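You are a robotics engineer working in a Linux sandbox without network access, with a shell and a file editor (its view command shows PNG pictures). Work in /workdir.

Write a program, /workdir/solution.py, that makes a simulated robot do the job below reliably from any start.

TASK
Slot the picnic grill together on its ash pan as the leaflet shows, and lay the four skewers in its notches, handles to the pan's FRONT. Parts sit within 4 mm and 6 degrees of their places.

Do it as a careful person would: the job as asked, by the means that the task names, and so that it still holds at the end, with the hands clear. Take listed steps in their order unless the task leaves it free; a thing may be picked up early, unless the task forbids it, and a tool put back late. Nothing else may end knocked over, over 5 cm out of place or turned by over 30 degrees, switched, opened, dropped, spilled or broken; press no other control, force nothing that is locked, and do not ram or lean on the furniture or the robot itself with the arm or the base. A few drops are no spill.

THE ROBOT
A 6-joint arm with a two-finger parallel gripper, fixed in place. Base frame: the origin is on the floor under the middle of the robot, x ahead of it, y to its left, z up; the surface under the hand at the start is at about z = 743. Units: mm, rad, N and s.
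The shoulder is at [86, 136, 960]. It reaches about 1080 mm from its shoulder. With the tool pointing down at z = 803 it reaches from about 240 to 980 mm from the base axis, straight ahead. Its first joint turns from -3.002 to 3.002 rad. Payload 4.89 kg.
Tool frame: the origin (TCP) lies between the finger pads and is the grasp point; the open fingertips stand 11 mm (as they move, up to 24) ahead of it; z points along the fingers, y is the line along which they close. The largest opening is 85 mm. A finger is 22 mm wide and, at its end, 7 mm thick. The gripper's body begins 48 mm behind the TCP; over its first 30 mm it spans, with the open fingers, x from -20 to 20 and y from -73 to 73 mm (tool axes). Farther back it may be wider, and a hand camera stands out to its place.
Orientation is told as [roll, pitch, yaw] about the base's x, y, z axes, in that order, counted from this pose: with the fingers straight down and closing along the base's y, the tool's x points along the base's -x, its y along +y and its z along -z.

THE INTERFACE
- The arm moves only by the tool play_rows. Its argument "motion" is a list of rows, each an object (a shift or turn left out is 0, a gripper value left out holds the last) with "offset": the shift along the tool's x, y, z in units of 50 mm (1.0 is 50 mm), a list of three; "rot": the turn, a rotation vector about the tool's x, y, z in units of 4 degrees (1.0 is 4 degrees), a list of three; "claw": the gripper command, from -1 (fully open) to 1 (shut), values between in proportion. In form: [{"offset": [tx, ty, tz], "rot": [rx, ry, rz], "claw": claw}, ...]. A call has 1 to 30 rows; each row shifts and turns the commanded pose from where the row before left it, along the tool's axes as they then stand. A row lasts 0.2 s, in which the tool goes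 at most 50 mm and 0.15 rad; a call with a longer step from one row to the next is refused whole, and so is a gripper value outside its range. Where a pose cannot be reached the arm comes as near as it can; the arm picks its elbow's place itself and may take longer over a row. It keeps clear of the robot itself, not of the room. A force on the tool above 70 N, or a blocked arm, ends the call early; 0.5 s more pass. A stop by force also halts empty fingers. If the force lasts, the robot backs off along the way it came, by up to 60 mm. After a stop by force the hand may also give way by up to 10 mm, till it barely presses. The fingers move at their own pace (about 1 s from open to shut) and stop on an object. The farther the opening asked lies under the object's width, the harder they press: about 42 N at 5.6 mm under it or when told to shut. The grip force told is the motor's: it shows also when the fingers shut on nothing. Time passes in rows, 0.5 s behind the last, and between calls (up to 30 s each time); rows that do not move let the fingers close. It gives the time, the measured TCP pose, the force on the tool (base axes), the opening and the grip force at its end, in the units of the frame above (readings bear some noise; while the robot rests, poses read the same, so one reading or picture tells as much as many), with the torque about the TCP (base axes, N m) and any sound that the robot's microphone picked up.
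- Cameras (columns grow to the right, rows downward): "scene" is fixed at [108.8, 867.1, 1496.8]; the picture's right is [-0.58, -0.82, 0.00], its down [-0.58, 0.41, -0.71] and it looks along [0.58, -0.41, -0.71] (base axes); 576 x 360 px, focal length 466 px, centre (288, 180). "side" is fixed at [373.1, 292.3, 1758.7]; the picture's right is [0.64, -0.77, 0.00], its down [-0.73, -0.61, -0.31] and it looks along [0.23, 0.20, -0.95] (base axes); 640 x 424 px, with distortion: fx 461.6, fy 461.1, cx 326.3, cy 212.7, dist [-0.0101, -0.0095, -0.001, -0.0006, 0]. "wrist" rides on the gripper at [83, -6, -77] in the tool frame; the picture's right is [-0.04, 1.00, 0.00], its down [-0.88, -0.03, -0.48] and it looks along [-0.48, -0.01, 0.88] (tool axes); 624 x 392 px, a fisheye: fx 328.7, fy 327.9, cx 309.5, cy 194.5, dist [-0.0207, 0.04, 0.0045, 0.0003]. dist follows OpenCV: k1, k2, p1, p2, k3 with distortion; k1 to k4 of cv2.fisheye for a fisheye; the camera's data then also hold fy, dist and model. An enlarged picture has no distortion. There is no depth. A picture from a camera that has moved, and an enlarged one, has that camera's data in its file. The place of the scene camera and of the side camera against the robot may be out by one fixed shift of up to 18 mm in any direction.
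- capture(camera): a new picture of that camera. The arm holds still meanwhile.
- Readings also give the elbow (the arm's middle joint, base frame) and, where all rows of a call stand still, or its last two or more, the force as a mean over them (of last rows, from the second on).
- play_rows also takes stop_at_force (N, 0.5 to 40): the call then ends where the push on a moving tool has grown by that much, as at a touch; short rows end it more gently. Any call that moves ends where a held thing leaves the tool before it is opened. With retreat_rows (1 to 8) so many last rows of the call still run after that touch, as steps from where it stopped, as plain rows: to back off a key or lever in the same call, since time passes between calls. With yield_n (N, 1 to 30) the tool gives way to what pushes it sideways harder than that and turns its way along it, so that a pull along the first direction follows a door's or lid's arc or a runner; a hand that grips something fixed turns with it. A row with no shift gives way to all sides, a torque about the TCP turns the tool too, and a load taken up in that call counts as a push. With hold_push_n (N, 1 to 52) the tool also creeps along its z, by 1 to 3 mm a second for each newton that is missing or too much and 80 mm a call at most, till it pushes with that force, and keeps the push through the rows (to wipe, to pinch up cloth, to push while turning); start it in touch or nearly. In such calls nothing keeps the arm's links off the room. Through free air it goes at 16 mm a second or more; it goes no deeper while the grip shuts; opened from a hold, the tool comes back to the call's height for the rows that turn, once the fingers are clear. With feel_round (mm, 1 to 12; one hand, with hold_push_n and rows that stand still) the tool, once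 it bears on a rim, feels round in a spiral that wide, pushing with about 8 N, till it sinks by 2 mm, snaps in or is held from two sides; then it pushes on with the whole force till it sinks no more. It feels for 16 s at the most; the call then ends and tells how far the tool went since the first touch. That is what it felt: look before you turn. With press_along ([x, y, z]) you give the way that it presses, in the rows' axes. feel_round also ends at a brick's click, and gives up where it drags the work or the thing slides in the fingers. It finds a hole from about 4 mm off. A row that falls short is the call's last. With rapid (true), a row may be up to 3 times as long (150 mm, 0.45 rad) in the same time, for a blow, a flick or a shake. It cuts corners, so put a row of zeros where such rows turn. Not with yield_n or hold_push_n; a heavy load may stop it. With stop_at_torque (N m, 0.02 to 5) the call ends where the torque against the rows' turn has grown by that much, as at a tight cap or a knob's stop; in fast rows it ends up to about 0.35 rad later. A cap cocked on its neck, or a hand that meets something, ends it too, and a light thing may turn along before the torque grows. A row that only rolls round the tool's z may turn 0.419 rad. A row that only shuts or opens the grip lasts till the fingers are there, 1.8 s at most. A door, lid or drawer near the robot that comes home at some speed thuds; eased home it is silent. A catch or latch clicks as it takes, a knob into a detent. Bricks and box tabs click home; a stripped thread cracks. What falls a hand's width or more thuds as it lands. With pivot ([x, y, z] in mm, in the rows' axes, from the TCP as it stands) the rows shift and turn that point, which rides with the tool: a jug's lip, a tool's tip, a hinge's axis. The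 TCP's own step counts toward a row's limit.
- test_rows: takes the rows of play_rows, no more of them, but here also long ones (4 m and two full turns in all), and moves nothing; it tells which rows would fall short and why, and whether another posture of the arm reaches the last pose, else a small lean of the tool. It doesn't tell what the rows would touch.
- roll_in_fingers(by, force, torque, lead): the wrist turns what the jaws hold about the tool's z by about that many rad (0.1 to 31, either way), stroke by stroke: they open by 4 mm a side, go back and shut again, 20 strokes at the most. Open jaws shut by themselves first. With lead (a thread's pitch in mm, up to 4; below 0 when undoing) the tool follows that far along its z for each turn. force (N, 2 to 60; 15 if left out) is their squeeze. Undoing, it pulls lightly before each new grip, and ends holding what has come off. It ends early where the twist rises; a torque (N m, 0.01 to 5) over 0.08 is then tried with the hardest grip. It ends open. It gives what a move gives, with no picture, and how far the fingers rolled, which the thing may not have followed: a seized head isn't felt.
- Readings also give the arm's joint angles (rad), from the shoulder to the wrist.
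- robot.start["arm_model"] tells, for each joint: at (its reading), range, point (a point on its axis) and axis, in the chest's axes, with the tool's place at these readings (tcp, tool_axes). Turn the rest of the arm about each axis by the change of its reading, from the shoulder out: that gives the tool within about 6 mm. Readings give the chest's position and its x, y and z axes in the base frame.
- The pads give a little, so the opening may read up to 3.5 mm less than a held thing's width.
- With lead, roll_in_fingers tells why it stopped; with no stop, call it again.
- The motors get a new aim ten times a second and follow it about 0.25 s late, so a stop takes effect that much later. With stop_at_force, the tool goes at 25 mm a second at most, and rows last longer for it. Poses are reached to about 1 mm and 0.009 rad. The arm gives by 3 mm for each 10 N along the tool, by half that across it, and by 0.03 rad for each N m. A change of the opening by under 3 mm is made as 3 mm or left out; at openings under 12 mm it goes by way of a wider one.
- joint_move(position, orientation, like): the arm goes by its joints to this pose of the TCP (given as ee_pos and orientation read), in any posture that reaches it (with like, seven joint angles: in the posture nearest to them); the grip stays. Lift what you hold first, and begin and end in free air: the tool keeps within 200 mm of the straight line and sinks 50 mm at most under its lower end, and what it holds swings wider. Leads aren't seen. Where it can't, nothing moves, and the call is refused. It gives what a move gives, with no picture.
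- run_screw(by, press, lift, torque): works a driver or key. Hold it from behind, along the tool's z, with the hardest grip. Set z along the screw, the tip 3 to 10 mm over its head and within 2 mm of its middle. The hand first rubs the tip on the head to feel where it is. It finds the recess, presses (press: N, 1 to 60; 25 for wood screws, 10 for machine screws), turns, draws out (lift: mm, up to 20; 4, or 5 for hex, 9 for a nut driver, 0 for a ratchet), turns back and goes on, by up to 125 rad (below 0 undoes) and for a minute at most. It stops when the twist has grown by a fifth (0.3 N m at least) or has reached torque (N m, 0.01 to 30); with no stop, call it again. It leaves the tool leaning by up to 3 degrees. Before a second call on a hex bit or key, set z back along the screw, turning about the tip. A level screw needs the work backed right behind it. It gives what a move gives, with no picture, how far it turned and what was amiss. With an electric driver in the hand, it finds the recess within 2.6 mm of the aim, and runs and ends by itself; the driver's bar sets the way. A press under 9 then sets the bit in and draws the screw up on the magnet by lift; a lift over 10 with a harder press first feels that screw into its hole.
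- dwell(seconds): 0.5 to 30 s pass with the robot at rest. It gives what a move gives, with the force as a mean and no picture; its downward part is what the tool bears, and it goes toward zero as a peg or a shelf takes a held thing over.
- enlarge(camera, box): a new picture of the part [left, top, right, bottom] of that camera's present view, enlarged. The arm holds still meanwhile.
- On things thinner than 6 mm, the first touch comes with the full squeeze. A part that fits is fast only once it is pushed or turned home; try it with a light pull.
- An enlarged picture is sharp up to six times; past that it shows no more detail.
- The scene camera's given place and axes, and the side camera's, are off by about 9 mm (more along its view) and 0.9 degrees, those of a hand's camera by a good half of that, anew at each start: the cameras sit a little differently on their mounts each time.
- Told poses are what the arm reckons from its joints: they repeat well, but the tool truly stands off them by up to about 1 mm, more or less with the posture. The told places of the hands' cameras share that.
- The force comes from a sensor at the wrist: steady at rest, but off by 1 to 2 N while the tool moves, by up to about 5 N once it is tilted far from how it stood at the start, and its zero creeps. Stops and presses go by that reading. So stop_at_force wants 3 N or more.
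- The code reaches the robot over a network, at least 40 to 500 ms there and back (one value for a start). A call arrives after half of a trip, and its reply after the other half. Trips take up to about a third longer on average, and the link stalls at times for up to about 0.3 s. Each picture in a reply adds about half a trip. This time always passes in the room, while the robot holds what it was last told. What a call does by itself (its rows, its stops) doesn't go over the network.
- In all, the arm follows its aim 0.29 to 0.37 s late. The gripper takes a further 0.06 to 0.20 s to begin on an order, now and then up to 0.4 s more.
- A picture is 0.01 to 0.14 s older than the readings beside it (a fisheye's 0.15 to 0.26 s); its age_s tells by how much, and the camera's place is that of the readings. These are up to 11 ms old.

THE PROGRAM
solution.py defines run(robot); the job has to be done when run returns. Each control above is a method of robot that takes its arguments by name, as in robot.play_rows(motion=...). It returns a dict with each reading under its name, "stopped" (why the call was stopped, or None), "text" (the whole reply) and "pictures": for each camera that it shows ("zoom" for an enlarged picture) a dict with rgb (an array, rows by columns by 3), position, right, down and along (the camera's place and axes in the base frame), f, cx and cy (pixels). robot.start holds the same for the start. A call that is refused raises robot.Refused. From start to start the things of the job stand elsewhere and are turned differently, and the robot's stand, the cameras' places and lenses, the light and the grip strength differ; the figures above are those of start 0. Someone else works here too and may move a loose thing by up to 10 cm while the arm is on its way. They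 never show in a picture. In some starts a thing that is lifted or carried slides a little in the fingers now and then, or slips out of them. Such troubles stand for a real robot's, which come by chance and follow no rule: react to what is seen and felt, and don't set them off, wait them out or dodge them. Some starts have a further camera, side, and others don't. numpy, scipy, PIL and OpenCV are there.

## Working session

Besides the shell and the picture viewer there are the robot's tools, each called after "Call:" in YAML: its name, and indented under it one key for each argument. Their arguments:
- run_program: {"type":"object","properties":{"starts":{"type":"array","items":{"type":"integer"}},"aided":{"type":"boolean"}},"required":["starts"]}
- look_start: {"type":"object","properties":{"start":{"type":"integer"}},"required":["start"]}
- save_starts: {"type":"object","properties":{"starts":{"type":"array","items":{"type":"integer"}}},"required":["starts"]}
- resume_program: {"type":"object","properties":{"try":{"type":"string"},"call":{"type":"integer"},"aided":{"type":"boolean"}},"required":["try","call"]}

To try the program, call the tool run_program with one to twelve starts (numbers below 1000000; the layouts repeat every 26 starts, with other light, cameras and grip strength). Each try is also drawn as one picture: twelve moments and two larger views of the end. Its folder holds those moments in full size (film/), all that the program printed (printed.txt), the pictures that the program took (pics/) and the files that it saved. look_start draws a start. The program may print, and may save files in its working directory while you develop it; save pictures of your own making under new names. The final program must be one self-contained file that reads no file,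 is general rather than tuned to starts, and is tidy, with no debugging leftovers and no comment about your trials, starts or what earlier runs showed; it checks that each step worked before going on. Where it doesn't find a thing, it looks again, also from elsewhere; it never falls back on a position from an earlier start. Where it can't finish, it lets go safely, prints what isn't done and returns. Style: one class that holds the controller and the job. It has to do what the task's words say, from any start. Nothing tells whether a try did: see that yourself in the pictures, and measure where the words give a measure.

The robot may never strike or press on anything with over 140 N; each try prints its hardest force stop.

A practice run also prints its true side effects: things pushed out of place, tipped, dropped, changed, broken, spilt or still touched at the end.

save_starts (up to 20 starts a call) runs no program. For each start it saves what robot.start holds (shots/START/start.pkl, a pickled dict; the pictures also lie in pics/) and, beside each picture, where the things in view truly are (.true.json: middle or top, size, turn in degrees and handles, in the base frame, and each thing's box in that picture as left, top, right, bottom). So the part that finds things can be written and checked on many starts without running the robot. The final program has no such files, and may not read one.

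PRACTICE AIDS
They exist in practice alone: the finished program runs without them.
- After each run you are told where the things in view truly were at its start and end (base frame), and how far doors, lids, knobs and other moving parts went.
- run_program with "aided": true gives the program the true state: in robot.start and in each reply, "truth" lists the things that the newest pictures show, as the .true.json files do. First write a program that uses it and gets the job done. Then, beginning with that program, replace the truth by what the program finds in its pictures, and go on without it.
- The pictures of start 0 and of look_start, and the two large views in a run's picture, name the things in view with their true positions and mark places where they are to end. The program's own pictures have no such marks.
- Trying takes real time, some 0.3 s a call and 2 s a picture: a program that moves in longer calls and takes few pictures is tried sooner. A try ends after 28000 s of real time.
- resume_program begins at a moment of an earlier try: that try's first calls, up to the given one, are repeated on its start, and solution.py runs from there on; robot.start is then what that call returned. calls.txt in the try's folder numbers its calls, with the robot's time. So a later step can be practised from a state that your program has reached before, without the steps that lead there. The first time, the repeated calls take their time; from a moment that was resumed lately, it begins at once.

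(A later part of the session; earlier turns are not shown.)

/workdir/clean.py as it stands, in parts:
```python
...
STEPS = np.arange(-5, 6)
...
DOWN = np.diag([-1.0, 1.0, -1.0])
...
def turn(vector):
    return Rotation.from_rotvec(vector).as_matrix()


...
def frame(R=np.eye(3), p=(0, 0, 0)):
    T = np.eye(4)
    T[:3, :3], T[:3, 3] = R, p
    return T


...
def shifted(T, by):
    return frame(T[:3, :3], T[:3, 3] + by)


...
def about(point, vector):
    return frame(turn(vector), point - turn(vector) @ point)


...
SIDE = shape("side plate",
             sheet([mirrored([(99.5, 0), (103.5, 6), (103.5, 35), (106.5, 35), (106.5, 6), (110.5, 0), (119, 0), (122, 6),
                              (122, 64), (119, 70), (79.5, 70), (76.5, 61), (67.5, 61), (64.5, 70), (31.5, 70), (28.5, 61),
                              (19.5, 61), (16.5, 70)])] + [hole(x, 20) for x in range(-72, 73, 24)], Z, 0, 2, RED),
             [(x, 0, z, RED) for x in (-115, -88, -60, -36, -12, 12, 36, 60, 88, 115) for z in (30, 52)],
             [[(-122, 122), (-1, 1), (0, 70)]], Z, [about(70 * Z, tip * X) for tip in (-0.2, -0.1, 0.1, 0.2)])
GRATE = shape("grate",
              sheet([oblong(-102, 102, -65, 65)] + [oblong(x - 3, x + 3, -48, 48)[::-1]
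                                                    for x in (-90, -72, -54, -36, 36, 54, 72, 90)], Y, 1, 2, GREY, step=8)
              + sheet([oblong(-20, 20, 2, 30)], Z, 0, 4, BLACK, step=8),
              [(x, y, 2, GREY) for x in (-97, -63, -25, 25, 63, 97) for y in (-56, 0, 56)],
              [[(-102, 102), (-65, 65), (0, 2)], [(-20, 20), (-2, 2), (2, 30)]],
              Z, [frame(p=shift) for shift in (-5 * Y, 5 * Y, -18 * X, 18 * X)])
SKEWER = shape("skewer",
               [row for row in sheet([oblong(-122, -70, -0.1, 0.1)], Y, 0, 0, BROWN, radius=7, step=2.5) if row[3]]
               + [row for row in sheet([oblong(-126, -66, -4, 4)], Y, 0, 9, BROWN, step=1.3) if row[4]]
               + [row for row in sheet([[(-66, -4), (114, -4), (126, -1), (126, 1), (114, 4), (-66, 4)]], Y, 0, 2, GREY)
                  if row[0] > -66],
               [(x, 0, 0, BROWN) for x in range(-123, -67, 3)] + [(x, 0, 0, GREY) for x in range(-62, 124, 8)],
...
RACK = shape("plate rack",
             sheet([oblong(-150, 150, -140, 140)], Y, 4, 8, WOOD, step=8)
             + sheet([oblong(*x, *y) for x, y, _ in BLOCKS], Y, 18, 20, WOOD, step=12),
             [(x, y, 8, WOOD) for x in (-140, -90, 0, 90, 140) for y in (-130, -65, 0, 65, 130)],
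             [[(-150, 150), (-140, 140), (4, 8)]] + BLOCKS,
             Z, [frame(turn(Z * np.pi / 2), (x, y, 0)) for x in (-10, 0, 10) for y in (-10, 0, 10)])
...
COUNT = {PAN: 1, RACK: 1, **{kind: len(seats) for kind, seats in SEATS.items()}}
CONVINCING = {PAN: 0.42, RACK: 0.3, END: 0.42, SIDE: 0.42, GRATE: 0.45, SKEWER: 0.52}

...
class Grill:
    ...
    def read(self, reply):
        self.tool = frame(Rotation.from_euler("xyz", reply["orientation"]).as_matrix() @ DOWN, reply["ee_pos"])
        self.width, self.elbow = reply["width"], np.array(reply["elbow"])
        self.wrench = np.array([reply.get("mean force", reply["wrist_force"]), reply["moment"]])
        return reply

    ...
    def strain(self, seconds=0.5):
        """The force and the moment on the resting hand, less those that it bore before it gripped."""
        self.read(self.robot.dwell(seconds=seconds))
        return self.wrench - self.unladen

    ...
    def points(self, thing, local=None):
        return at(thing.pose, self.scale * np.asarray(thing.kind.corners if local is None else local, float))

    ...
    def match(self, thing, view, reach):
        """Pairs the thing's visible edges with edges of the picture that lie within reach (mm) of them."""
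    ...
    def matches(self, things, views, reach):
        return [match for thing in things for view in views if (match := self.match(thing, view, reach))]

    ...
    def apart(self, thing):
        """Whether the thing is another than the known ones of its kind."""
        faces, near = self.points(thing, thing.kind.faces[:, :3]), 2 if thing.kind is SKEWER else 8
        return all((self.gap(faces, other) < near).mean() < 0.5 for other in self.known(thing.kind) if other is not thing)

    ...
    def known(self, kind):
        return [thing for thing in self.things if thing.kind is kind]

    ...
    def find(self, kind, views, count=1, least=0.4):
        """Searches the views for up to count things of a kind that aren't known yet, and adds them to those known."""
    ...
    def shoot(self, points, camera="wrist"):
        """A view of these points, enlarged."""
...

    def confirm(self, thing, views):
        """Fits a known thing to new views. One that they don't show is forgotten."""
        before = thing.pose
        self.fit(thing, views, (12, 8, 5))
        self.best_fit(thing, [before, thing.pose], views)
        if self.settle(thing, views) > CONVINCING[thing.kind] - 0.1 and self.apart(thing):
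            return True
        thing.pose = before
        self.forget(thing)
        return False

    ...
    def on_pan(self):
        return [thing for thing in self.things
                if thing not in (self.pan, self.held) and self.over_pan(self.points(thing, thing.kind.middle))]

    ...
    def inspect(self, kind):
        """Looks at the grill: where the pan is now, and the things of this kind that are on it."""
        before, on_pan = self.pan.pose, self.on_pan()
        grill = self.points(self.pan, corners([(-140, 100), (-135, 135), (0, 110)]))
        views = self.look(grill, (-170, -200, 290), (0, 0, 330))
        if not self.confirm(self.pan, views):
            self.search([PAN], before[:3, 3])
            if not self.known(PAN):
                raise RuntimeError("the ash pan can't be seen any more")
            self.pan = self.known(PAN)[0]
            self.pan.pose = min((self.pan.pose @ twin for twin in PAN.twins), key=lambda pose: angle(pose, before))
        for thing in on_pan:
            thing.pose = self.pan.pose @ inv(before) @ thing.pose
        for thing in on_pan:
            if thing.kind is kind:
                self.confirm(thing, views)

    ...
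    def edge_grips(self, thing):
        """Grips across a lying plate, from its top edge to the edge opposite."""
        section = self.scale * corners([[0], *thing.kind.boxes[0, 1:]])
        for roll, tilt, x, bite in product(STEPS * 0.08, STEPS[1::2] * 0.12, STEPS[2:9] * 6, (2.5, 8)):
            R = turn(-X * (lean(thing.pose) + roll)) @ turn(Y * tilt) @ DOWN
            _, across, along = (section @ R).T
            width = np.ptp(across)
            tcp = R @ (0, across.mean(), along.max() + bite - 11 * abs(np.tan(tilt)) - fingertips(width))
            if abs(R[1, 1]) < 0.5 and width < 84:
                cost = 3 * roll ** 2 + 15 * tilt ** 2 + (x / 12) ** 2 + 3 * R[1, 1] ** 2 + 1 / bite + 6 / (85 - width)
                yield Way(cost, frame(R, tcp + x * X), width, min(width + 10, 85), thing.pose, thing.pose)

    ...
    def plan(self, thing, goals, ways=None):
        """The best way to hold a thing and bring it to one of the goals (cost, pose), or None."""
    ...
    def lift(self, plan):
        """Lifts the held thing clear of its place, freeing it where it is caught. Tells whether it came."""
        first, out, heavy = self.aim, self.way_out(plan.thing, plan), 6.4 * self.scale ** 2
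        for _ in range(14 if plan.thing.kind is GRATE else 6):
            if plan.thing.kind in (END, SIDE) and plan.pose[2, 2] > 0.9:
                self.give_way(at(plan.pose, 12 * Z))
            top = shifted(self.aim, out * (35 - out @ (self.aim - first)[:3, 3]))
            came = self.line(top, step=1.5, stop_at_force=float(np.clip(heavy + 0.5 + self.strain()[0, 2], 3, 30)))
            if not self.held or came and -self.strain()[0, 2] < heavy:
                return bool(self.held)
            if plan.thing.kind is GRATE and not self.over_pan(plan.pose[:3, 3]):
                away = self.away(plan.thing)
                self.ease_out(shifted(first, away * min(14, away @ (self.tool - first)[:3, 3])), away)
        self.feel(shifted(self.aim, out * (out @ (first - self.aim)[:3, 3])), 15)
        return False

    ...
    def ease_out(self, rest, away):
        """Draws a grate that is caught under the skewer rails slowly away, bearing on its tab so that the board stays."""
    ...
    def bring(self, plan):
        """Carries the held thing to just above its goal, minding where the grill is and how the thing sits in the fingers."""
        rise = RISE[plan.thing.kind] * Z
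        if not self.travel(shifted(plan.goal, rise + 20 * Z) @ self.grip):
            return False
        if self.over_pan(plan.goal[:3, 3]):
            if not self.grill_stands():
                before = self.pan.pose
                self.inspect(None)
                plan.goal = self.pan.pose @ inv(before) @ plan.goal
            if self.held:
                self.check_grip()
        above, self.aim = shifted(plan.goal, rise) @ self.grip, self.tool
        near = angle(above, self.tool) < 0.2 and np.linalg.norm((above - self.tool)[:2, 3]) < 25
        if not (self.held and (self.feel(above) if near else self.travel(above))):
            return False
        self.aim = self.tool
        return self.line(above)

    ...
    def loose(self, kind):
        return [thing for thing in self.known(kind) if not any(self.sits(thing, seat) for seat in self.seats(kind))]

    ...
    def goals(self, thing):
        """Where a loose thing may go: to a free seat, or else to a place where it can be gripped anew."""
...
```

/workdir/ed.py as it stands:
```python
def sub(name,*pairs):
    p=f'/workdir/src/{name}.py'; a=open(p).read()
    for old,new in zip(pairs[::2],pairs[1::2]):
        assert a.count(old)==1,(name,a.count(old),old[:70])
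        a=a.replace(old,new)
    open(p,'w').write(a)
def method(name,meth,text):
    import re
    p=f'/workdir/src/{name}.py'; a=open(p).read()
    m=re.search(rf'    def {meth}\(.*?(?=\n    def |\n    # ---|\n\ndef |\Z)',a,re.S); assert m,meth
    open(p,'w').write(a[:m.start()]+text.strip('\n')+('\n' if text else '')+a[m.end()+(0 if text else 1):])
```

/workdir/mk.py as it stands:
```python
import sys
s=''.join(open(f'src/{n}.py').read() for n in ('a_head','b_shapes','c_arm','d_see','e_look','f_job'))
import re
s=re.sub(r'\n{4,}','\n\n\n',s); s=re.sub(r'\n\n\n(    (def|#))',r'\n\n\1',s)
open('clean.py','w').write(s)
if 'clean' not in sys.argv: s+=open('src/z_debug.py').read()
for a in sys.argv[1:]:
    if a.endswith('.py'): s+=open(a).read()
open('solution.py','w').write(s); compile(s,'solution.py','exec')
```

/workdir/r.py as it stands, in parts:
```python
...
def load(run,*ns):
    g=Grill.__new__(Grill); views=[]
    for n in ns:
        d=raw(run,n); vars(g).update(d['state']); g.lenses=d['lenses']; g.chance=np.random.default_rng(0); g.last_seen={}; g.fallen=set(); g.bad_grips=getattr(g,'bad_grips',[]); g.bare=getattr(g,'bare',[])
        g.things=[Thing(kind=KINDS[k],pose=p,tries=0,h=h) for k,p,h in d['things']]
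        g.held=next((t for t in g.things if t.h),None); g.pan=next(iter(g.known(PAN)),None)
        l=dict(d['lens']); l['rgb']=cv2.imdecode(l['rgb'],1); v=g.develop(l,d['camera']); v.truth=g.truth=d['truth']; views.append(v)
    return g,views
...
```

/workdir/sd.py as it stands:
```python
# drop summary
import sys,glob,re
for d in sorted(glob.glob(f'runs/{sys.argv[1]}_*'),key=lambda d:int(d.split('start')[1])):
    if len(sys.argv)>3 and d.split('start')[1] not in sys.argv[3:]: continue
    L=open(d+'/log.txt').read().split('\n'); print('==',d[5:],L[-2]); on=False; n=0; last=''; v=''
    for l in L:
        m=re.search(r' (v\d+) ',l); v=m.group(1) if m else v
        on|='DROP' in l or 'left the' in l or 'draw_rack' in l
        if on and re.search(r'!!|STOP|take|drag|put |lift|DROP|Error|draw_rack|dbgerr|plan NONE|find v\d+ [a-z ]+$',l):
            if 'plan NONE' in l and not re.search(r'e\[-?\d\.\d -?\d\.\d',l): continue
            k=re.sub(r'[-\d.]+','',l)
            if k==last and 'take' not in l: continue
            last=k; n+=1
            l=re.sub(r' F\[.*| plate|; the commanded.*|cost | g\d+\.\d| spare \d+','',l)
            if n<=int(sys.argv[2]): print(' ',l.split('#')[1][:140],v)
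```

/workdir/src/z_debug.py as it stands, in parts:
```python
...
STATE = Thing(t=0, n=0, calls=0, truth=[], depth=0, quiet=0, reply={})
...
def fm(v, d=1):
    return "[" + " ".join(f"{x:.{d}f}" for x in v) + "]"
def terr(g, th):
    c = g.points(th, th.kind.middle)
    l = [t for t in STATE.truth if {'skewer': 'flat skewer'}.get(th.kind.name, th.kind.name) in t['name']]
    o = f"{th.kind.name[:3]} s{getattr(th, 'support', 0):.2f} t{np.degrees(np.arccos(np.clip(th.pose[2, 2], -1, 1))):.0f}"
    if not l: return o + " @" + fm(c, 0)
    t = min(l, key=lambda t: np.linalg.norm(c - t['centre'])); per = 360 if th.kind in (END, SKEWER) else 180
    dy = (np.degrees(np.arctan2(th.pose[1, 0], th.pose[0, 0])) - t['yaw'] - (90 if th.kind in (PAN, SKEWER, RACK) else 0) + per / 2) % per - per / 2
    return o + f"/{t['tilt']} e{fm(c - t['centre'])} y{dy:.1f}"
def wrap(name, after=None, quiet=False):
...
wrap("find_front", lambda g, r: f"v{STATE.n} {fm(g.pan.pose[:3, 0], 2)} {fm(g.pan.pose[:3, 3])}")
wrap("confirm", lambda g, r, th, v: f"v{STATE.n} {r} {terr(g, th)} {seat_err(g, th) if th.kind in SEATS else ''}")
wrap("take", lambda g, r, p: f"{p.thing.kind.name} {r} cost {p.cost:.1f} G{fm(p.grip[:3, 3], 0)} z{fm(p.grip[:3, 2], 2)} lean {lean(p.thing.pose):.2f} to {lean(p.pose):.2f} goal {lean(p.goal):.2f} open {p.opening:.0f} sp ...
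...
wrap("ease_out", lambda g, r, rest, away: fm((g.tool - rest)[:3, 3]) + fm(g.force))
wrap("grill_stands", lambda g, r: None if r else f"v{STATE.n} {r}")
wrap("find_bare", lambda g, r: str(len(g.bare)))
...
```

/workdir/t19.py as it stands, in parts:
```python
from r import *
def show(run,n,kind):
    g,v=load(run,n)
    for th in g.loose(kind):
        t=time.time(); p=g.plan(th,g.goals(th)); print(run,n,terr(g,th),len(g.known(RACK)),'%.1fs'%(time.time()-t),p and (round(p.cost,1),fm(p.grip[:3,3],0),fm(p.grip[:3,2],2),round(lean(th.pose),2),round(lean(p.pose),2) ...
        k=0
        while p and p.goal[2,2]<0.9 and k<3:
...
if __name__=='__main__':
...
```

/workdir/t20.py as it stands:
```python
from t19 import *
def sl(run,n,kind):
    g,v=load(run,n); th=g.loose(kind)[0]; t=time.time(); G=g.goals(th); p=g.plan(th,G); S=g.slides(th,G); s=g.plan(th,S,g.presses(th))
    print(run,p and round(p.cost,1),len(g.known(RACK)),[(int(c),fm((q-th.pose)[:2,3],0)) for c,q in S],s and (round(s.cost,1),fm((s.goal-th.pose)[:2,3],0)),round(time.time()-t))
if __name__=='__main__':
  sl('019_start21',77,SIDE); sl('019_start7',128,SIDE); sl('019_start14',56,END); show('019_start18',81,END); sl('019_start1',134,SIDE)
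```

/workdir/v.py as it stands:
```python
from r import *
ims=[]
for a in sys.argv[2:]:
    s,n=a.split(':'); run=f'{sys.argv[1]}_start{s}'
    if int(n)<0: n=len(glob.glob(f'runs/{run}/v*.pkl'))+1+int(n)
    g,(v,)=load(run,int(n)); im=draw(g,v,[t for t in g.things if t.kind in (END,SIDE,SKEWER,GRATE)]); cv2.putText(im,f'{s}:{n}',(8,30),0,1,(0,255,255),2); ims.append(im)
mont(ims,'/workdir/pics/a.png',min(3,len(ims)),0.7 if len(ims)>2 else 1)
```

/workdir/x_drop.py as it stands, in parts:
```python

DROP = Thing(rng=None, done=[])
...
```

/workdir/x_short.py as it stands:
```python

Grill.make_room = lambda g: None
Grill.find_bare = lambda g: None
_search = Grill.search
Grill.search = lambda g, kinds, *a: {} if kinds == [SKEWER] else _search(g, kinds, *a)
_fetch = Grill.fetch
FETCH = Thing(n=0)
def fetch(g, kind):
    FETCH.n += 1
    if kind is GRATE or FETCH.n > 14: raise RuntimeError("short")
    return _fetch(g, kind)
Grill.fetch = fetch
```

```bash
cd /workdir && python3 - <<'E'
import ed
ed.sub('c_arm', '''        self.read(self.robot.dwell(seconds=seconds))
''', '''        if self.read(self.robot.dwell(seconds=seconds))["stopped"]:
            self.aim = self.tool
''')
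ed.sub('b_shapes', '''              Z, [frame(p=shift) for shift in (-5 * Y, 5 * Y, -18 * X, 18 * X)])''',
'''              Z, [frame(p=shift) for shift in (-5 * Y, 5 * Y, -18 * X, 18 * X)] + [about(k * 96 * X, -k * 0.28 * Y) for k in (-1, 1)])''',
'GRATE: 0.45, SKEWER', 'GRATE: 0.55, SKEWER')
ed.sub('e_look', '''    def confirm(self, thing, views):
        """Fits a known thing to new views. One that they don't show is forgotten."""''',
'''    def confirm(self, thing, views, sure=False):
        """Fits a known thing to new views. One that they don't show is forgotten, unless it is sure to be there."""''',
'''CONVINCING[thing.kind] - 0.1 and self.apart(thing):''', '''CONVINCING[thing.kind] - 0.1 and self.apart(thing) or sure:''',
'''        if not self.confirm(self.pan, views):''', '''        if not self.confirm(self.pan, views, self.grill_stands(views)):''')
ed.method('e_look', 'grill_stands', '''
    def grill_stands(self, views):
        """Whether the views show the grill where it was last seen, as far as they show it at all."""
        return sum(len(match.found) - 0.5 * len(match.seen) for match in self.matches([self.pan] + self.on_pan(), views, 2.5)) > -5
''')
ed.sub('f_job', '''            if not self.grill_stands():''', '''            if plan.thing.kind is not GRATE and not self.grill_stands([self.shoot(self.points(self.pan))]):''',
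'''                self.ease_out(shifted(first, away * min(14, away @ (self.tool - first)[:3, 3])), away)
''', '''                self.ease_out(shifted(first, away * min(14, away @ (self.tool - first)[:3, 3])), away)
                plan.pose = plan.thing.pose
''',
'''STEPS[1::2] * 0.12, STEPS[2:9] * 6, (2.5, 8)):''', '''STEPS[1::2] * 0.12, STEPS[3:8] * 6, (2.5, 8)):''',
'''frame(R, tcp + x * X), width, min(width + 10, 85), thing.pose, thing.pose)''',
'''frame(R, tcp + (x - 11 * np.sign(tilt)) * X), width, min(width + 10, 85), thing.pose, thing.pose)''')
ed.sub('z_debug', 'wrap("grill_stands", lambda g, r: ', 'wrap("grill_stands", lambda g, r, v: ', 'lambda g, r, th, v: f"v{STATE.n} {r}', 'lambda g, r, th, *v: f"v{STATE.n} {r}')
E
python3 mk.py; python3 - <<'E'
from t20 import *
print(turn(Y*0.24)@DOWN[:,2])
g,v=load('020_start6',91); th=g.loose(SIDE)[0]; print(th.pose.round(2), g.known(RACK)[0].pose.round(2))
G=g.goals(th); print([(round(c),fm(p[:3,3],0)) for c,p in G])
for n in (54,64,74): sl('020_start6',n,SIDE); show('020_start6',n,SIDE)
g,v=load('020_start25',54,55); th=g.known(GRATE)[0]; print(g.confirm(th,v),terr(g,th)); p=g.plan(th,g.goals(th)); print(p and p.cost)
E
```

```text
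[-0.23770263  0.         -0.97133797]Traceback (most recent call last):
  File "<stdin>", line 3, in <module>
IndexError: list index out of range
```

```bash
cd /workdir && python3 - <<'E'
from t20 import *
for n in (54,64,74): sl('020_start6',n,SIDE); show('020_start6',n,SIDE)
g,v=load('020_start25',54,55); th=g.known(GRATE)[0]; print(g.confirm(th,v),terr(g,th)); p=g.plan(th,g.goals(th)); print(p and p.cost)
g.fallen={GRATE}; g.things=[t for t in g.things if t.kind is not GRATE]; print([terr(g,t) for t in g.find(GRATE,v,1,0.55)])
g,v=load('020_start5',82,83); print(g.grill_stands(v), g.confirm(g.pan,v,True), terr(g,g.pan))
E
```

```text
020_start6 21.2 1 [(21, '[24 -3]'), (27, '[70 -8]'), (11, '[133 -15]'), (21, '[22 10]'), (18, '[14 19]'), (18, '[3 24]'), (18, '[-10 22]'), (19, '[-19 14]'), (22, '[-24 3]'), (11, '[-70 8]'), (10, '[-133 15]')] (np.float64(11.0), '[-133 15]') 37
020_start6 54 sid s0.00 t111/110 e[0.8 0.8 0.5] y0.5 1 4.5s (np.float64(21.2), '[0 0 -1]', '[0.18 0.00 0.98]', np.float64(1.93), np.float64(2.54), 30, '[0.10 -0.57 -0.81]', 'goal', np.float64(-2.15), '[519 750 793]')
    then 5.0s (np.float64(15.4), '[7 -13 32]', '[0.46 0.87 0.16]', np.float64(-2.15), 77, '[0.52 -0.24 -0.82]', 'goal', np.float64(-1.17), '[526 716 764]')
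    then 3.0s (np.float64(4.8), '[0 0 69]', '[0.51 0.00 -0.86]', np.float64(-0.6), 29, '[0.61 -0.36 -0.71]', 'goal', np.float64(0.0), '[494 419 799]')
020_start6 12.3 1 [(21, '[24 0]'), (15, '[21 12]'), (12, '[-21 12]'), (12, '[-24 -0]')] (np.float64(12.7), '[-24 -0]') 14
020_start6 64 sid s0.00 t119/119 e[0.2 0.6 0.1] y0.3 1 4.6s (np.float64(12.3), '[-0 14 32]', '[0.46 -0.88 0.10]', np.float64(2.08), np.float64(2.08), 78, '[0.46 0.35 -0.82]', 'goal', np.float64(1.17), '[517 750 765]')
    then 2.8s (np.float64(2.0), '[0 0 61]', '[0.00 0.00 -1.00]', np.float64(0.8), 26, '[-0.14 0.70 -0.70]', 'goal', np.float64(-0.0), '[494 419 799]')
020_start6 11.9 1 [(8, '[-24 -4]'), (22, '[24 4]'), (100, '[69 11]'), (101, '[132 22]')] (np.float64(9.0), '[-24 -4]') 9
020_start6 74 sid s0.00 t103/102 e[0.7 0.4 0.9] y0.4 1 4.3s (np.float64(11.9), '[4 -16 34]', '[-0.46 0.89 -0.01]', np.float64(-1.8), np.float64(-1.8), 78, '[0.42 0.28 -0.86]', 'goal', np.float64(-1.17), '[517 750 766]')
    then 3.1s (np.float64(2.0), '[0 0 61]', '[0.00 0.00 -1.00]', np.float64(-0.8), 26, '[-0.14 0.70 -0.70]', 'goal', np.float64(-0.0), '[494 418 799]')
True gra s0.83 t17/16 e[-0.4 -0.7 0.7] y0.4
19.57456683946499
['gra s0.83 t17/16 e[-0.5 -0.7 0.7] y0.4']
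True True ash s0.29 t0/0 e[-1.9 0.2 0.5] y0.1
```

```bash
cd /workdir && python3 mk.py x_drop.py x_short.py && cp -r src src_ctx6a
```

```text
(no output)
```

Call:
run_program:
  starts: [1,14,7,18,21,8,9,10]
  aided: true

```text
start 1: the program ran to its end; ended at 1047 s after 433 calls; force stops 0; side effects: none; picture: runs/021_start1/film.png
truly, at the start (base frame, mm): steel ash pan middle [639.0, 414.0, 755.0], turned -84.0 degrees; black end plate middle [584.0, 855.0, 805.0], turned -1.0 degrees; red side plate middle [587.0, 736.0, 780.0], turned 19.0 degrees; black end plate middle [583.0, 791.0, 805.0], turned -1.0 degrees; red side plate middle [581.0, 666.0, 780.0], turned 179.0 degrees; fire grate middle [641.0, 51.0, 761.0], turned -178.0 degrees; flat skewer middle [635.0, 231.0, 762.0], turned -88.0 degrees; flat skewer middle [645.0, 199.0, 762.0], turned -88.0 degrees; flat skewer middle [637.0, 165.0, 762.0], turned -88.0 degrees; flat skewer middle [649.0, 138.0, 762.0], turned -89.0 degrees
truly, at the end (base frame, mm): steel ash pan middle [639.0, 414.0, 755.0], turned -84.0 degrees; black end plate middle [572.0, 801.0, 802.0], turned 0.0 degrees; red side plate middle [587.0, 720.0, 777.0], turned 21.0 degrees; black end plate middle [577.0, 787.0, 805.0], turned 0.0 degrees; red side plate middle [577.0, 662.0, 780.0], turned 180.0 degrees; fire grate middle [641.0, 51.0, 761.0], turned -178.0 degrees; flat skewer middle [635.0, 231.0, 762.0], turned -88.0 degrees; flat skewer middle [645.0, 199.0, 762.0], turned -88.0 degrees; flat skewer middle [637.0, 165.0, 762.0], turned -88.0 degrees; flat skewer middle [649.0, 138.0, 762.0], turned -89.0 degrees; picnic grill leaflet middle [976.0, 489.0, 870.0],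 turned -96.0 degrees; plate rack middle [578.0, 761.0, 753.0], turned -90.0 degrees; skewer board middle [639.0, 118.0, 749.0], turned -88.0 degrees
Not done: end plate, side plate, grate, skewer; 2 end plate(s) couldn't be seated.

start 14: the program ran to its end; ended at 1250 s after 485 calls; force stops 0; side effects: none; picture: runs/021_start14/film.png
truly, at the start (base frame, mm): steel ash pan middle [696.0, 329.0, 760.0], turned -82.0 degrees; black end plate middle [741.0, 752.0, 812.0], turned -14.0 degrees; red side plate middle [710.0, 624.0, 786.0], turned 166.0 degrees; black end plate middle [725.0, 687.0, 812.0], turned -14.0 degrees; red side plate middle [694.0, 559.0, 786.0], turned 166.0 degrees; fire grate middle [696.0, -40.0, 765.0], turned -180.0 degrees; flat skewer middle [695.0, 142.0, 764.0], turned -90.0 degrees; flat skewer middle [695.0, 110.0, 764.0], turned -90.0 degrees; flat skewer middle [708.0, 80.0, 764.0], turned -88.0 degrees; flat skewer middle [710.0, 44.0, 764.0], turned -91.0 degrees; skewer board middle [696.0, 28.0, 752.0], turned -90.0 degrees
truly, at the end (base frame, mm): steel ash pan middle [686.0, 322.0, 760.0], turned -83.0 degrees; black end plate middle [673.0, 422.0, 807.0], turned 7.0 degrees; red side plate middle [701.0, 598.0, 786.0], turned 167.0 degrees; black end plate middle [714.0, 652.0, 781.0], turned -13.0 degrees; red side plate middle [686.0, 534.0, 786.0], turned 167.0 degrees; fire grate middle [696.0, -40.0, 765.0], turned -180.0 degrees; flat skewer middle [695.0, 142.0, 764.0], turned -90.0 degrees; flat skewer middle [695.0, 110.0, 764.0], turned -90.0 degrees; flat skewer middle [708.0, 80.0, 764.0], turned -88.0 degrees; flat skewer middle [710.0, 44.0, 764.0], turned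 -91.0 degrees; picnic grill leaflet middle [1034.0, 363.0, 874.0], turned -102.0 degrees; plate rack middle [710.0, 634.0, 758.0], turned -103.0 degrees; skewer board middle [696.0, 28.0, 752.0], turned -90.0 degrees
Not done: end plate, side plate, grate, skewer; 1 end plate(s) couldn't be seated.

start 7: the program ran to its end; ended at 810 s after 357 calls; force stops 0; side effects: none; picture: runs/021_start7/film.png
truly, at the start (base frame, mm): steel ash pan middle [682.0, 290.0, 756.0], turned -85.0 degrees; black end plate middle [585.0, 689.0, 808.0], turned 13.0 degrees; red side plate middle [615.0, 561.0, 782.0], turned 13.0 degrees; black end plate middle [601.0, 624.0, 808.0], turned 13.0 degrees; red side plate middle [631.0, 497.0, 782.0], turned 13.0 degrees; fire grate middle [686.0, -99.0, 762.0], turned -175.0 degrees; flat skewer middle [677.0, 130.0, 760.0], turned -101.0 degrees; flat skewer middle [686.0, 68.0, 762.0], turned -82.0 degrees; flat skewer middle [691.0, 32.0, 762.0], turned -82.0 degrees; flat skewer middle [696.0, -4.0, 762.0], turned -82.0 degrees; skewer board middle [698.0, -21.0, 749.0], turned -82.0 degrees
truly, at the end (base frame, mm): steel ash pan middle [682.0, 290.0, 756.0], turned -85.0 degrees; black end plate middle [690.0, 189.0, 803.0], turned -175.0 degrees; red side plate middle [612.0, 284.0, 829.0], turned -85.0 degrees; black end plate middle [673.0, 390.0, 803.0], turned 5.0 degrees; red side plate middle [751.0, 295.0, 829.0], turned -85.0 degrees; fire grate middle [686.0, -99.0, 762.0], turned -175.0 degrees; flat skewer middle [677.0, 130.0, 760.0], turned -101.0 degrees; flat skewer middle [686.0, 68.0, 762.0], turned -82.0 degrees; flat skewer middle [691.0, 32.0, 762.0], turned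 -82.0 degrees; flat skewer middle [696.0, -4.0, 762.0], turned -82.0 degrees; picnic grill leaflet middle [996.0, 306.0, 870.0], turned -67.0 degrees; plate rack middle [607.0, 596.0, 754.0], turned -76.0 degrees
Not done: grate, skewer; short.

start 18: the program ran to its end; ended at 1297 s after 525 calls; force stops 0; side effects: none; picture: runs/021_start18/film.png
truly, at the start (base frame, mm): steel ash pan middle [536.0, 358.0, 759.0], turned -82.0 degrees; black end plate middle [559.0, 780.0, 811.0], turned 7.0 degrees; red side plate middle [574.0, 650.0, 786.0], turned -173.0 degrees; black end plate middle [566.0, 714.0, 811.0], turned 7.0 degrees; red side plate middle [582.0, 584.0, 786.0], turned -173.0 degrees; fire grate middle [568.0, -7.0, 764.0], turned 179.0 degrees; flat skewer middle [577.0, 196.0, 763.0], turned -104.0 degrees; flat skewer middle [572.0, 148.0, 763.0], turned -91.0 degrees; flat skewer middle [577.0, 112.0, 763.0], turned -91.0 degrees; flat skewer middle [570.0, 80.0, 763.0], turned -91.0 degrees; plate rack middle [570.0, 686.0, 758.0], turned -83.0 degrees
truly, at the end (base frame, mm): steel ash pan middle [536.0, 357.0, 759.0], turned -82.0 degrees; black end plate middle [523.0, 456.0, 806.0], turned 8.0 degrees; red side plate middle [574.0, 651.0, 786.0], turned -173.0 degrees; black end plate middle [627.0, 502.0, 813.0], turned 59.0 degrees; red side plate middle [581.0, 585.0, 786.0], turned -173.0 degrees; fire grate middle [568.0, -7.0, 764.0], turned 179.0 degrees; flat skewer middle [577.0, 196.0, 763.0], turned -104.0 degrees; flat skewer middle [572.0, 148.0, 763.0], turned -91.0 degrees; flat skewer middle [577.0, 112.0, 763.0], turned -91.0 degrees; flat skewer middle [570.0, 80.0, 763.0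], turned -91.0 degrees; picnic grill leaflet middle [889.0, 424.0, 873.0], turned -97.0 degrees; plate rack middle [570.0, 687.0, 758.0], turned -83.0 degrees; skewer board middle [570.0, 64.0, 751.0], turned -91.0 degrees
Not done: end plate, side plate, grate, skewer; 1 end plate(s) couldn't be seated.

start 21: the program ran to its end; ended at 610 s after 246 calls; force stops 0; side effects: none; picture: runs/021_start21/film.png
truly, at the start (base frame, mm): steel ash pan middle [746.0, 179.0, 752.0], turned -93.0 degrees; black end plate middle [791.0, 573.0, 804.0], turned -1.0 degrees; red side plate middle [799.0, 447.0, 779.0], turned 15.0 degrees; black end plate middle [801.0, 508.0, 803.0], turned -178.0 degrees; red side plate middle [772.0, 395.0, 779.0], turned 179.0 degrees; fire grate middle [712.0, -210.0, 758.0], turned 178.0 degrees; flat skewer middle [725.0, 0.0, 757.0], turned -91.0 degrees; flat skewer middle [717.0, -31.0, 757.0], turned -87.0 degrees; flat skewer middle [703.0, -80.0, 757.0], turned -93.0 degrees; flat skewer middle [723.0, -109.0, 757.0], turned -91.0 degrees
truly, at the end (base frame, mm): steel ash pan middle [746.0, 179.0, 752.0], turned -93.0 degrees; black end plate middle [751.0, 278.0, 799.0], turned -3.0 degrees; red side plate middle [815.0, 176.0, 824.0], turned 87.0 degrees; black end plate middle [741.0, 80.0, 799.0], turned 177.0 degrees; red side plate middle [678.0, 182.0, 824.0], turned -93.0 degrees; fire grate middle [712.0, -210.0, 758.0], turned 178.0 degrees; flat skewer middle [725.0, 0.0, 757.0], turned -91.0 degrees; flat skewer middle [717.0, -31.0, 757.0], turned -87.0 degrees; flat skewer middle [703.0, -80.0, 757.0], turned -93.0 degrees; flat skewer middle [723.0, -109.0, 757.0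], turned -91.0 degrees; plate rack middle [790.0, 480.0, 751.0], turned -91.0 degrees; picnic grill leaflet middle [1108.0, 174.0, 867.0], turned -115.0 degrees
truly, parts that move: brown carton back bottom flap turns from 90 (shut) to 0 (open) degrees: 0 at the start, 0 to 0 on the way, 0 at the end; brown carton right bottom flap turns from 90 (shut) to 0 (open) degrees: -0 at the start, -0 to -0 on the way, -0 at the end
Not done: grate, skewer; short.

start 8: the program ran to its end; ended at 814 s after 364 calls; force stops 0; side effects: none; picture: runs/021_start8/film.png
truly, at the start (base frame, mm): steel ash pan middle [567.0, 319.0, 750.0], turned -80.0 degrees; black end plate middle [576.0, 722.0, 801.0], turned -6.0 degrees; red side plate middle [562.0, 596.0, 776.0], turned 174.0 degrees; black end plate middle [569.0, 658.0, 801.0], turned -6.0 degrees; red side plate middle [537.0, 539.0, 776.0], turned 157.0 degrees; fire grate middle [624.0, -79.0, 757.0], turned -179.0 degrees; flat skewer middle [592.0, 116.0, 758.0], turned -92.0 degrees; flat skewer middle [608.0, 72.0, 758.0], turned -87.0 degrees; flat skewer middle [610.0, 38.0, 758.0], turned -87.0 degrees; flat skewer middle [609.0, 12.0, 758.0], turned -86.0 degrees; skewer board middle [612.0, -11.0, 745.0], turned -87.0 degrees; picnic grill leaflet middle [898.0, 342.0, 865.0], turned -90.0 degrees
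truly, at the end (base frame, mm): steel ash pan middle [567.0, 319.0, 750.0], turned -80.0 degrees; black end plate middle [573.0, 656.0, 798.0], turned -6.0 degrees; red side plate middle [560.0, 582.0, 776.0], turned 174.0 degrees; black end plate middle [567.0, 643.0, 801.0], turned -6.0 degrees; red side plate middle [535.0, 522.0, 776.0], turned 158.0 degrees; fire grate middle [624.0, -79.0, 757.0], turned -179.0 degrees; flat skewer middle [592.0, 116.0, 758.0], turned -92.0 degrees; flat skewer middle [608.0, 72.0, 758.0], turned -87.0 degrees; flat skewer middle [610.0, 38.0, 758.0], turned -87.0 degrees; flat skewer middle [609.0, 12.0, 758.0], turned -86.0 degrees; plate rack middle [563.0, 616.0, 749.0], turned -96.0 degrees; picnic grill leaflet middle [898.0, 342.0, 865.0], turned -90.0 degrees
Not done: end plate, side plate, grate, skewer; 2 end plate(s) couldn't be seated.

start 9: the program ran to its end; ended at 780 s after 330 calls; force stops 0; side effects: none; picture: runs/021_start9/film.png
truly, at the start (base frame, mm): steel ash pan middle [627.0, 190.0, 764.0], turned -81.0 degrees; black end plate middle [652.0, 606.0, 813.0], turned 0.0 degrees; red side plate middle [652.0, 484.0, 789.0], turned -165.0 degrees; black end plate middle [652.0, 544.0, 813.0], turned 0.0 degrees; red side plate middle [652.0, 421.0, 789.0], turned 180.0 degrees; fire grate middle [593.0, -186.0, 770.0], turned 177.0 degrees; flat skewer middle [608.0, 8.0, 770.0], turned -93.0 degrees; flat skewer middle [596.0, -32.0, 770.0], turned -99.0 degrees; flat skewer middle [604.0, -64.0, 770.0], turned -93.0 degrees; flat skewer middle [603.0, -94.0, 770.0], turned -89.0 degrees; skewer board middle [601.0, -116.0, 758.0], turned -93.0 degrees
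truly, at the end (base frame, mm): steel ash pan middle [627.0, 190.0, 764.0], turned -81.0 degrees; black end plate middle [642.0, 97.0, 808.0], turned -171.0 degrees; red side plate middle [692.0, 201.0, 832.0], turned 99.0 degrees; black end plate middle [612.0, 284.0, 808.0], turned 9.0 degrees; red side plate middle [563.0, 180.0, 832.0], turned 99.0 degrees; fire grate middle [593.0, -186.0, 770.0], turned 177.0 degrees; flat skewer middle [608.0, 8.0, 770.0], turned -93.0 degrees; flat skewer middle [596.0, -32.0, 770.0], turned -99.0 degrees; flat skewer middle [604.0, -64.0, 770.0], turned -93.0 degrees; flat skewer middle [603.0, -94.0, 770.0], turned -89.0 degrees; plate rack middle [652.0, 506.0, 762.0], turned -95.0 degrees; picnic grill leaflet middle [958.0, 151.0, 879.0], turned -112.0 degrees; skewer board middle [601.0, -116.0, 758.0], turned -93.0 degrees
Not done: grate, skewer; short.

start 10: the program ran to its end; ended at 1302 s after 504 calls; force stops 0; side effects: none; picture: runs/021_start10/film.png
truly, at the start (base frame, mm): steel ash pan middle [586.0, 283.0, 759.0], turned -81.0 degrees; black end plate middle [603.0, 683.0, 809.0], turned -5.0 degrees; red side plate middle [593.0, 559.0, 785.0], turned 175.0 degrees; black end plate middle [598.0, 619.0, 809.0], turned -5.0 degrees; red side plate middle [579.0, 522.0, 785.0], turned 166.0 degrees; fire grate middle [646.0, -74.0, 766.0], turned -174.0 degrees; flat skewer middle [628.0, 100.0, 767.0], turned -84.0 degrees; flat skewer middle [632.0, 68.0, 767.0], turned -84.0 degrees; flat skewer middle [635.0, 37.0, 767.0], turned -84.0 degrees; flat skewer middle [638.0, 6.0, 767.0], turned -84.0 degrees
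truly, at the end (base frame, mm): steel ash pan middle [586.0, 283.0, 759.0], turned -81.0 degrees; black end plate middle [571.0, 378.0, 804.0], turned 9.0 degrees; red side plate middle [593.0, 557.0, 785.0], turned 175.0 degrees; black end plate middle [613.0, 571.0, 792.0], turned -5.0 degrees; red side plate middle [579.0, 521.0, 785.0], turned 166.0 degrees; fire grate middle [646.0, -74.0, 766.0], turned -174.0 degrees; flat skewer middle [628.0, 100.0, 767.0], turned -84.0 degrees; flat skewer middle [632.0, 68.0, 767.0], turned -84.0 degrees; flat skewer middle [635.0, 37.0, 767.0], turned -84.0 degrees; flat skewer middle [638.0, 6.0, 767.0], turned -84.0 degrees; plate rack middle [596.0, 592.0, 758.0], turned -95.0 degrees; picnic grill leaflet middle [915.0, 275.0, 874.0], turned -86.0 degrees; skewer board middle [640.0, -9.0, 754.0], turned -84.0 degrees
Not done: end plate, side plate, grate, skewer; 1 end plate(s) couldn't be seated.
```

```bash
cd /workdir && python3 sd.py 021 12 1 14 18 8 10; python3 sd.py 021 16 7 9 21 | grep -E "==|DROP|drag|False"; python3 v.py 021 1:-3 14:-3 18:-3 8:-3 10:-3 18:-4
```

```text
== 021_start1 1047#433 END cpu 136 mem 385
  67 draw_rack None  v24
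  82 take end True 4.9 G[-20 0 119] z[0.78 0.00 -0.62] lean 0.04 to 0.04 goal 0.00 open 22 off[-0.1 0.8 0.1] w2.1 v28
  90 DROP end [561.3 842.2 944.6] v28
  91 put False left[-47.9 327.2 84.6] v28
  124 take end False 3.4 G[0 0 119] z[0.18 0.00 -0.98] lean 0.55 to 0.30 goal 0.00 open 22 off[-3.1 -22.4 -64.9] w22.5 v38
  148 take end False 2.1 G[0 0 111] z[0.00 0.00 -1.00] lean 0.26 to 0.26 goal 0.00 open 22 off[0.4 0.3 -55.3] w22.5 v45
  167 take end False 3.6 G[-20 0 119] z[0.00 0.00 -1.00] lean 0.24 to 0.24 goal 0.00 open 22 off[-1.7 -0.0 -54.1] w22.1 v49
  186 take end False 4.0 G[20 0 111] z[0.18 0.00 -0.98] lean 0.24 to 0.24 goal 0.00 open 22 off[1.0 0.2 -55.5] w21.6 v53
  205 take end False 4.2 G[10 0 125] z[0.18 0.00 -0.98] lean 0.24 to 0.24 goal 0.00 open 22 off[0.3 -0.6 -55.1] w21.6 v57
  225 draw_rack None  v66
  283 find v95 end   v95
  292 take end False 0.2 G[0 0 90] z[0.18 0.00 -0.98] lean 0.26 to 0.26 goal 0.00 open 22 off[1.0 0.4 -55.0] w22.1 v95
== 021_start8 814#364 END cpu 91 mem 386
  61 DROP end [582.0 728.5 950.4] v22
  62 !! ['heard: thud'] [582.0, 728.5, 950.4] v22
  62 put False left[34.4 306.8 123.2] v22
  81 find v30 rack   v30
  95 take end False 4.7 G[0 0 126] z[0.00 0.00 -1.00] lean 0.60 to 0.30 goal 0.00 open 22 off[-0.5 -27.2 -68.8] w22.4 v32
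  106 find v37 rack   v37
  119 take end False 1.6 G[0 0 112] z[0.00 0.00 -1.00] lean 0.26 to 0.26 goal 0.00 open 22 off[-0.5 -1.4 -55.5] w22.4 v39
  138 take end False 2.4 G[-20 0 112] z[0.00 0.00 -1.00] lean 0.25 to 0.25 goal 0.00 open 22 off[-0.1 1.8 -55.7] w22.4 v43
  157 take end False 2.7 G[20 0 112] z[0.00 0.00 -1.00] lean 0.24 to 0.24 goal 0.00 open 22 off[0.7 0.3 -54.9] w21.9 v47
  175 take end False 3.7 G[0 0 126] z[0.00 0.00 -1.00] lean 0.24 to 0.24 goal 0.00 open 22 off[1.3 0.3 -54.0] w21.6 v51
  192 take end False 4.5 G[-20 0 126] z[0.00 0.00 -1.00] lean 0.24 to 0.24 goal 0.00 open 22 off[-0.0 -0.7 -56.5] w22.4 v55
  210 take end False 4.0 G[0 0 112] z[0.00 0.00 -1.00] lean 0.24 to 0.24 goal 0.00 open 22 off[1.4 0.3 -55.0] w21.9 v59
== 021_start10 1301#504 END cpu 181 mem 386
  94 DROP end [596.6 616.6 933.8] v28
  95 put False left[-5.1 434.6 98.3] v28
  114 find v36 side   v36
  124 find v41 end   v41
== 021_start14 1250#485 END cpu 156 mem 388
  70 draw_rack None  v27
  89 take end True 1.2 G[0 0 95] z[0.35 0.00 -0.94] lean 0.03 to 0.04 goal 0.03 open 22 off[-0.7 -1.2 1.6] w2.0 v33
  100 draw_rack None  v36
  116 take end True 3.9 G[-20 0 110] z[0.66 0.00 -0.75] lean 0.03 to 0.04 goal -0.00 open 22 off[0.4 1.9 1.2] w2.0 v40
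  135 put True left[0.9 0.7 -1.0] v42
  154 take end True 0.6 G[0 0 95] z[0.35 0.00 -0.94] lean 0.03 to 0.04 goal 0.00 open 22 off[0.7 -0.7 0.1] w2.0 v46
  162 DROP end [713.1 665.7 964.6] v46
  163 !! ['heard: thud'] [713.1, 665.6, 964.4] v46
  163 put False left[4.5 450.3 124.2] v46
  190 feel STOP [-2 -3 9] v56
  192 drag 4.3 by [-131 30 0]  v56
  237 take end False 0.2 G[0 0 95] z[-0.18 0.00 -0.98] lean -0.22 to -0.22 goal 0.00 open 22 off[1.3 0.4 -55.6] w22.0 v73
== 021_start18 1296#525 END cpu 171 mem 387
  96 DROP end [552.8 557.5 1001.8] v28
  97 !! ['heard: thud'] [552.8, 557.5, 1001.9] v28
  97 put False left[1.1 305.7 161.4] v28
  110 find v33 end   v33
  430 take end True 10.8 G[0 -0 82] z[0.00 -0.97 0.23] lean 1.56 to 1.56 goal 1.72 open 85 off[1.7 -0.5 1.3] w80.0 v190
  434 !! ['stopped in row 5: the held thing left the tool v190
  434 travel STOP [107 -218 22] v190
  434 put False left[106.8 -218.4 92.1] v190
  436 !! ['out of reach, approached as far as the arm can: row 2 (row 2: joint 3 at its end (1 is at the shoulder); short'] [630.1, 538.9, 878 v190
  463 find v203 end   v203
== 021_start7 810#357 END cpu 59 mem 387
  61 DROP end [583.3 706.0 945.1] v22
  62 put False left[-90.0 308.7 108.6] v22
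  139 lift False v44
== 021_start9 780#330 END cpu 87 mem 385
  61 DROP end [629.2 450.5 1000.0] v22
  62 put False left[18.6 160.9 161.8] v22
  141 take end False 0.3 G[0 0 87] z[0.00 0.00 -1.00] lean 0.52 to 0.30 goal -0.00 open 25 off[0.2 14.5 -64.2] w25.2 v41
  167 take end False 0.4 G[0 0 95] z[0.00 0.00 -1.00] lean 0.52 to 0.52 goal -0.00 open 22 off[0.3 0.0 -56.5] w21.9 v48
  247 DROP side [653.8 465.2 917.0] v64
  248 put False left[-37.5 264.0 63.0] v64
== 021_start21 609#246 END cpu 43 mem 386
  61 DROP end [752.2 286.6 989.1] v22
  62 put False left[1.2 3.0 159.3] v22
  159 DROP side [773.7 381.7 867.0] v41
  160 put False left[95.5 198.6 35.9] v41
```

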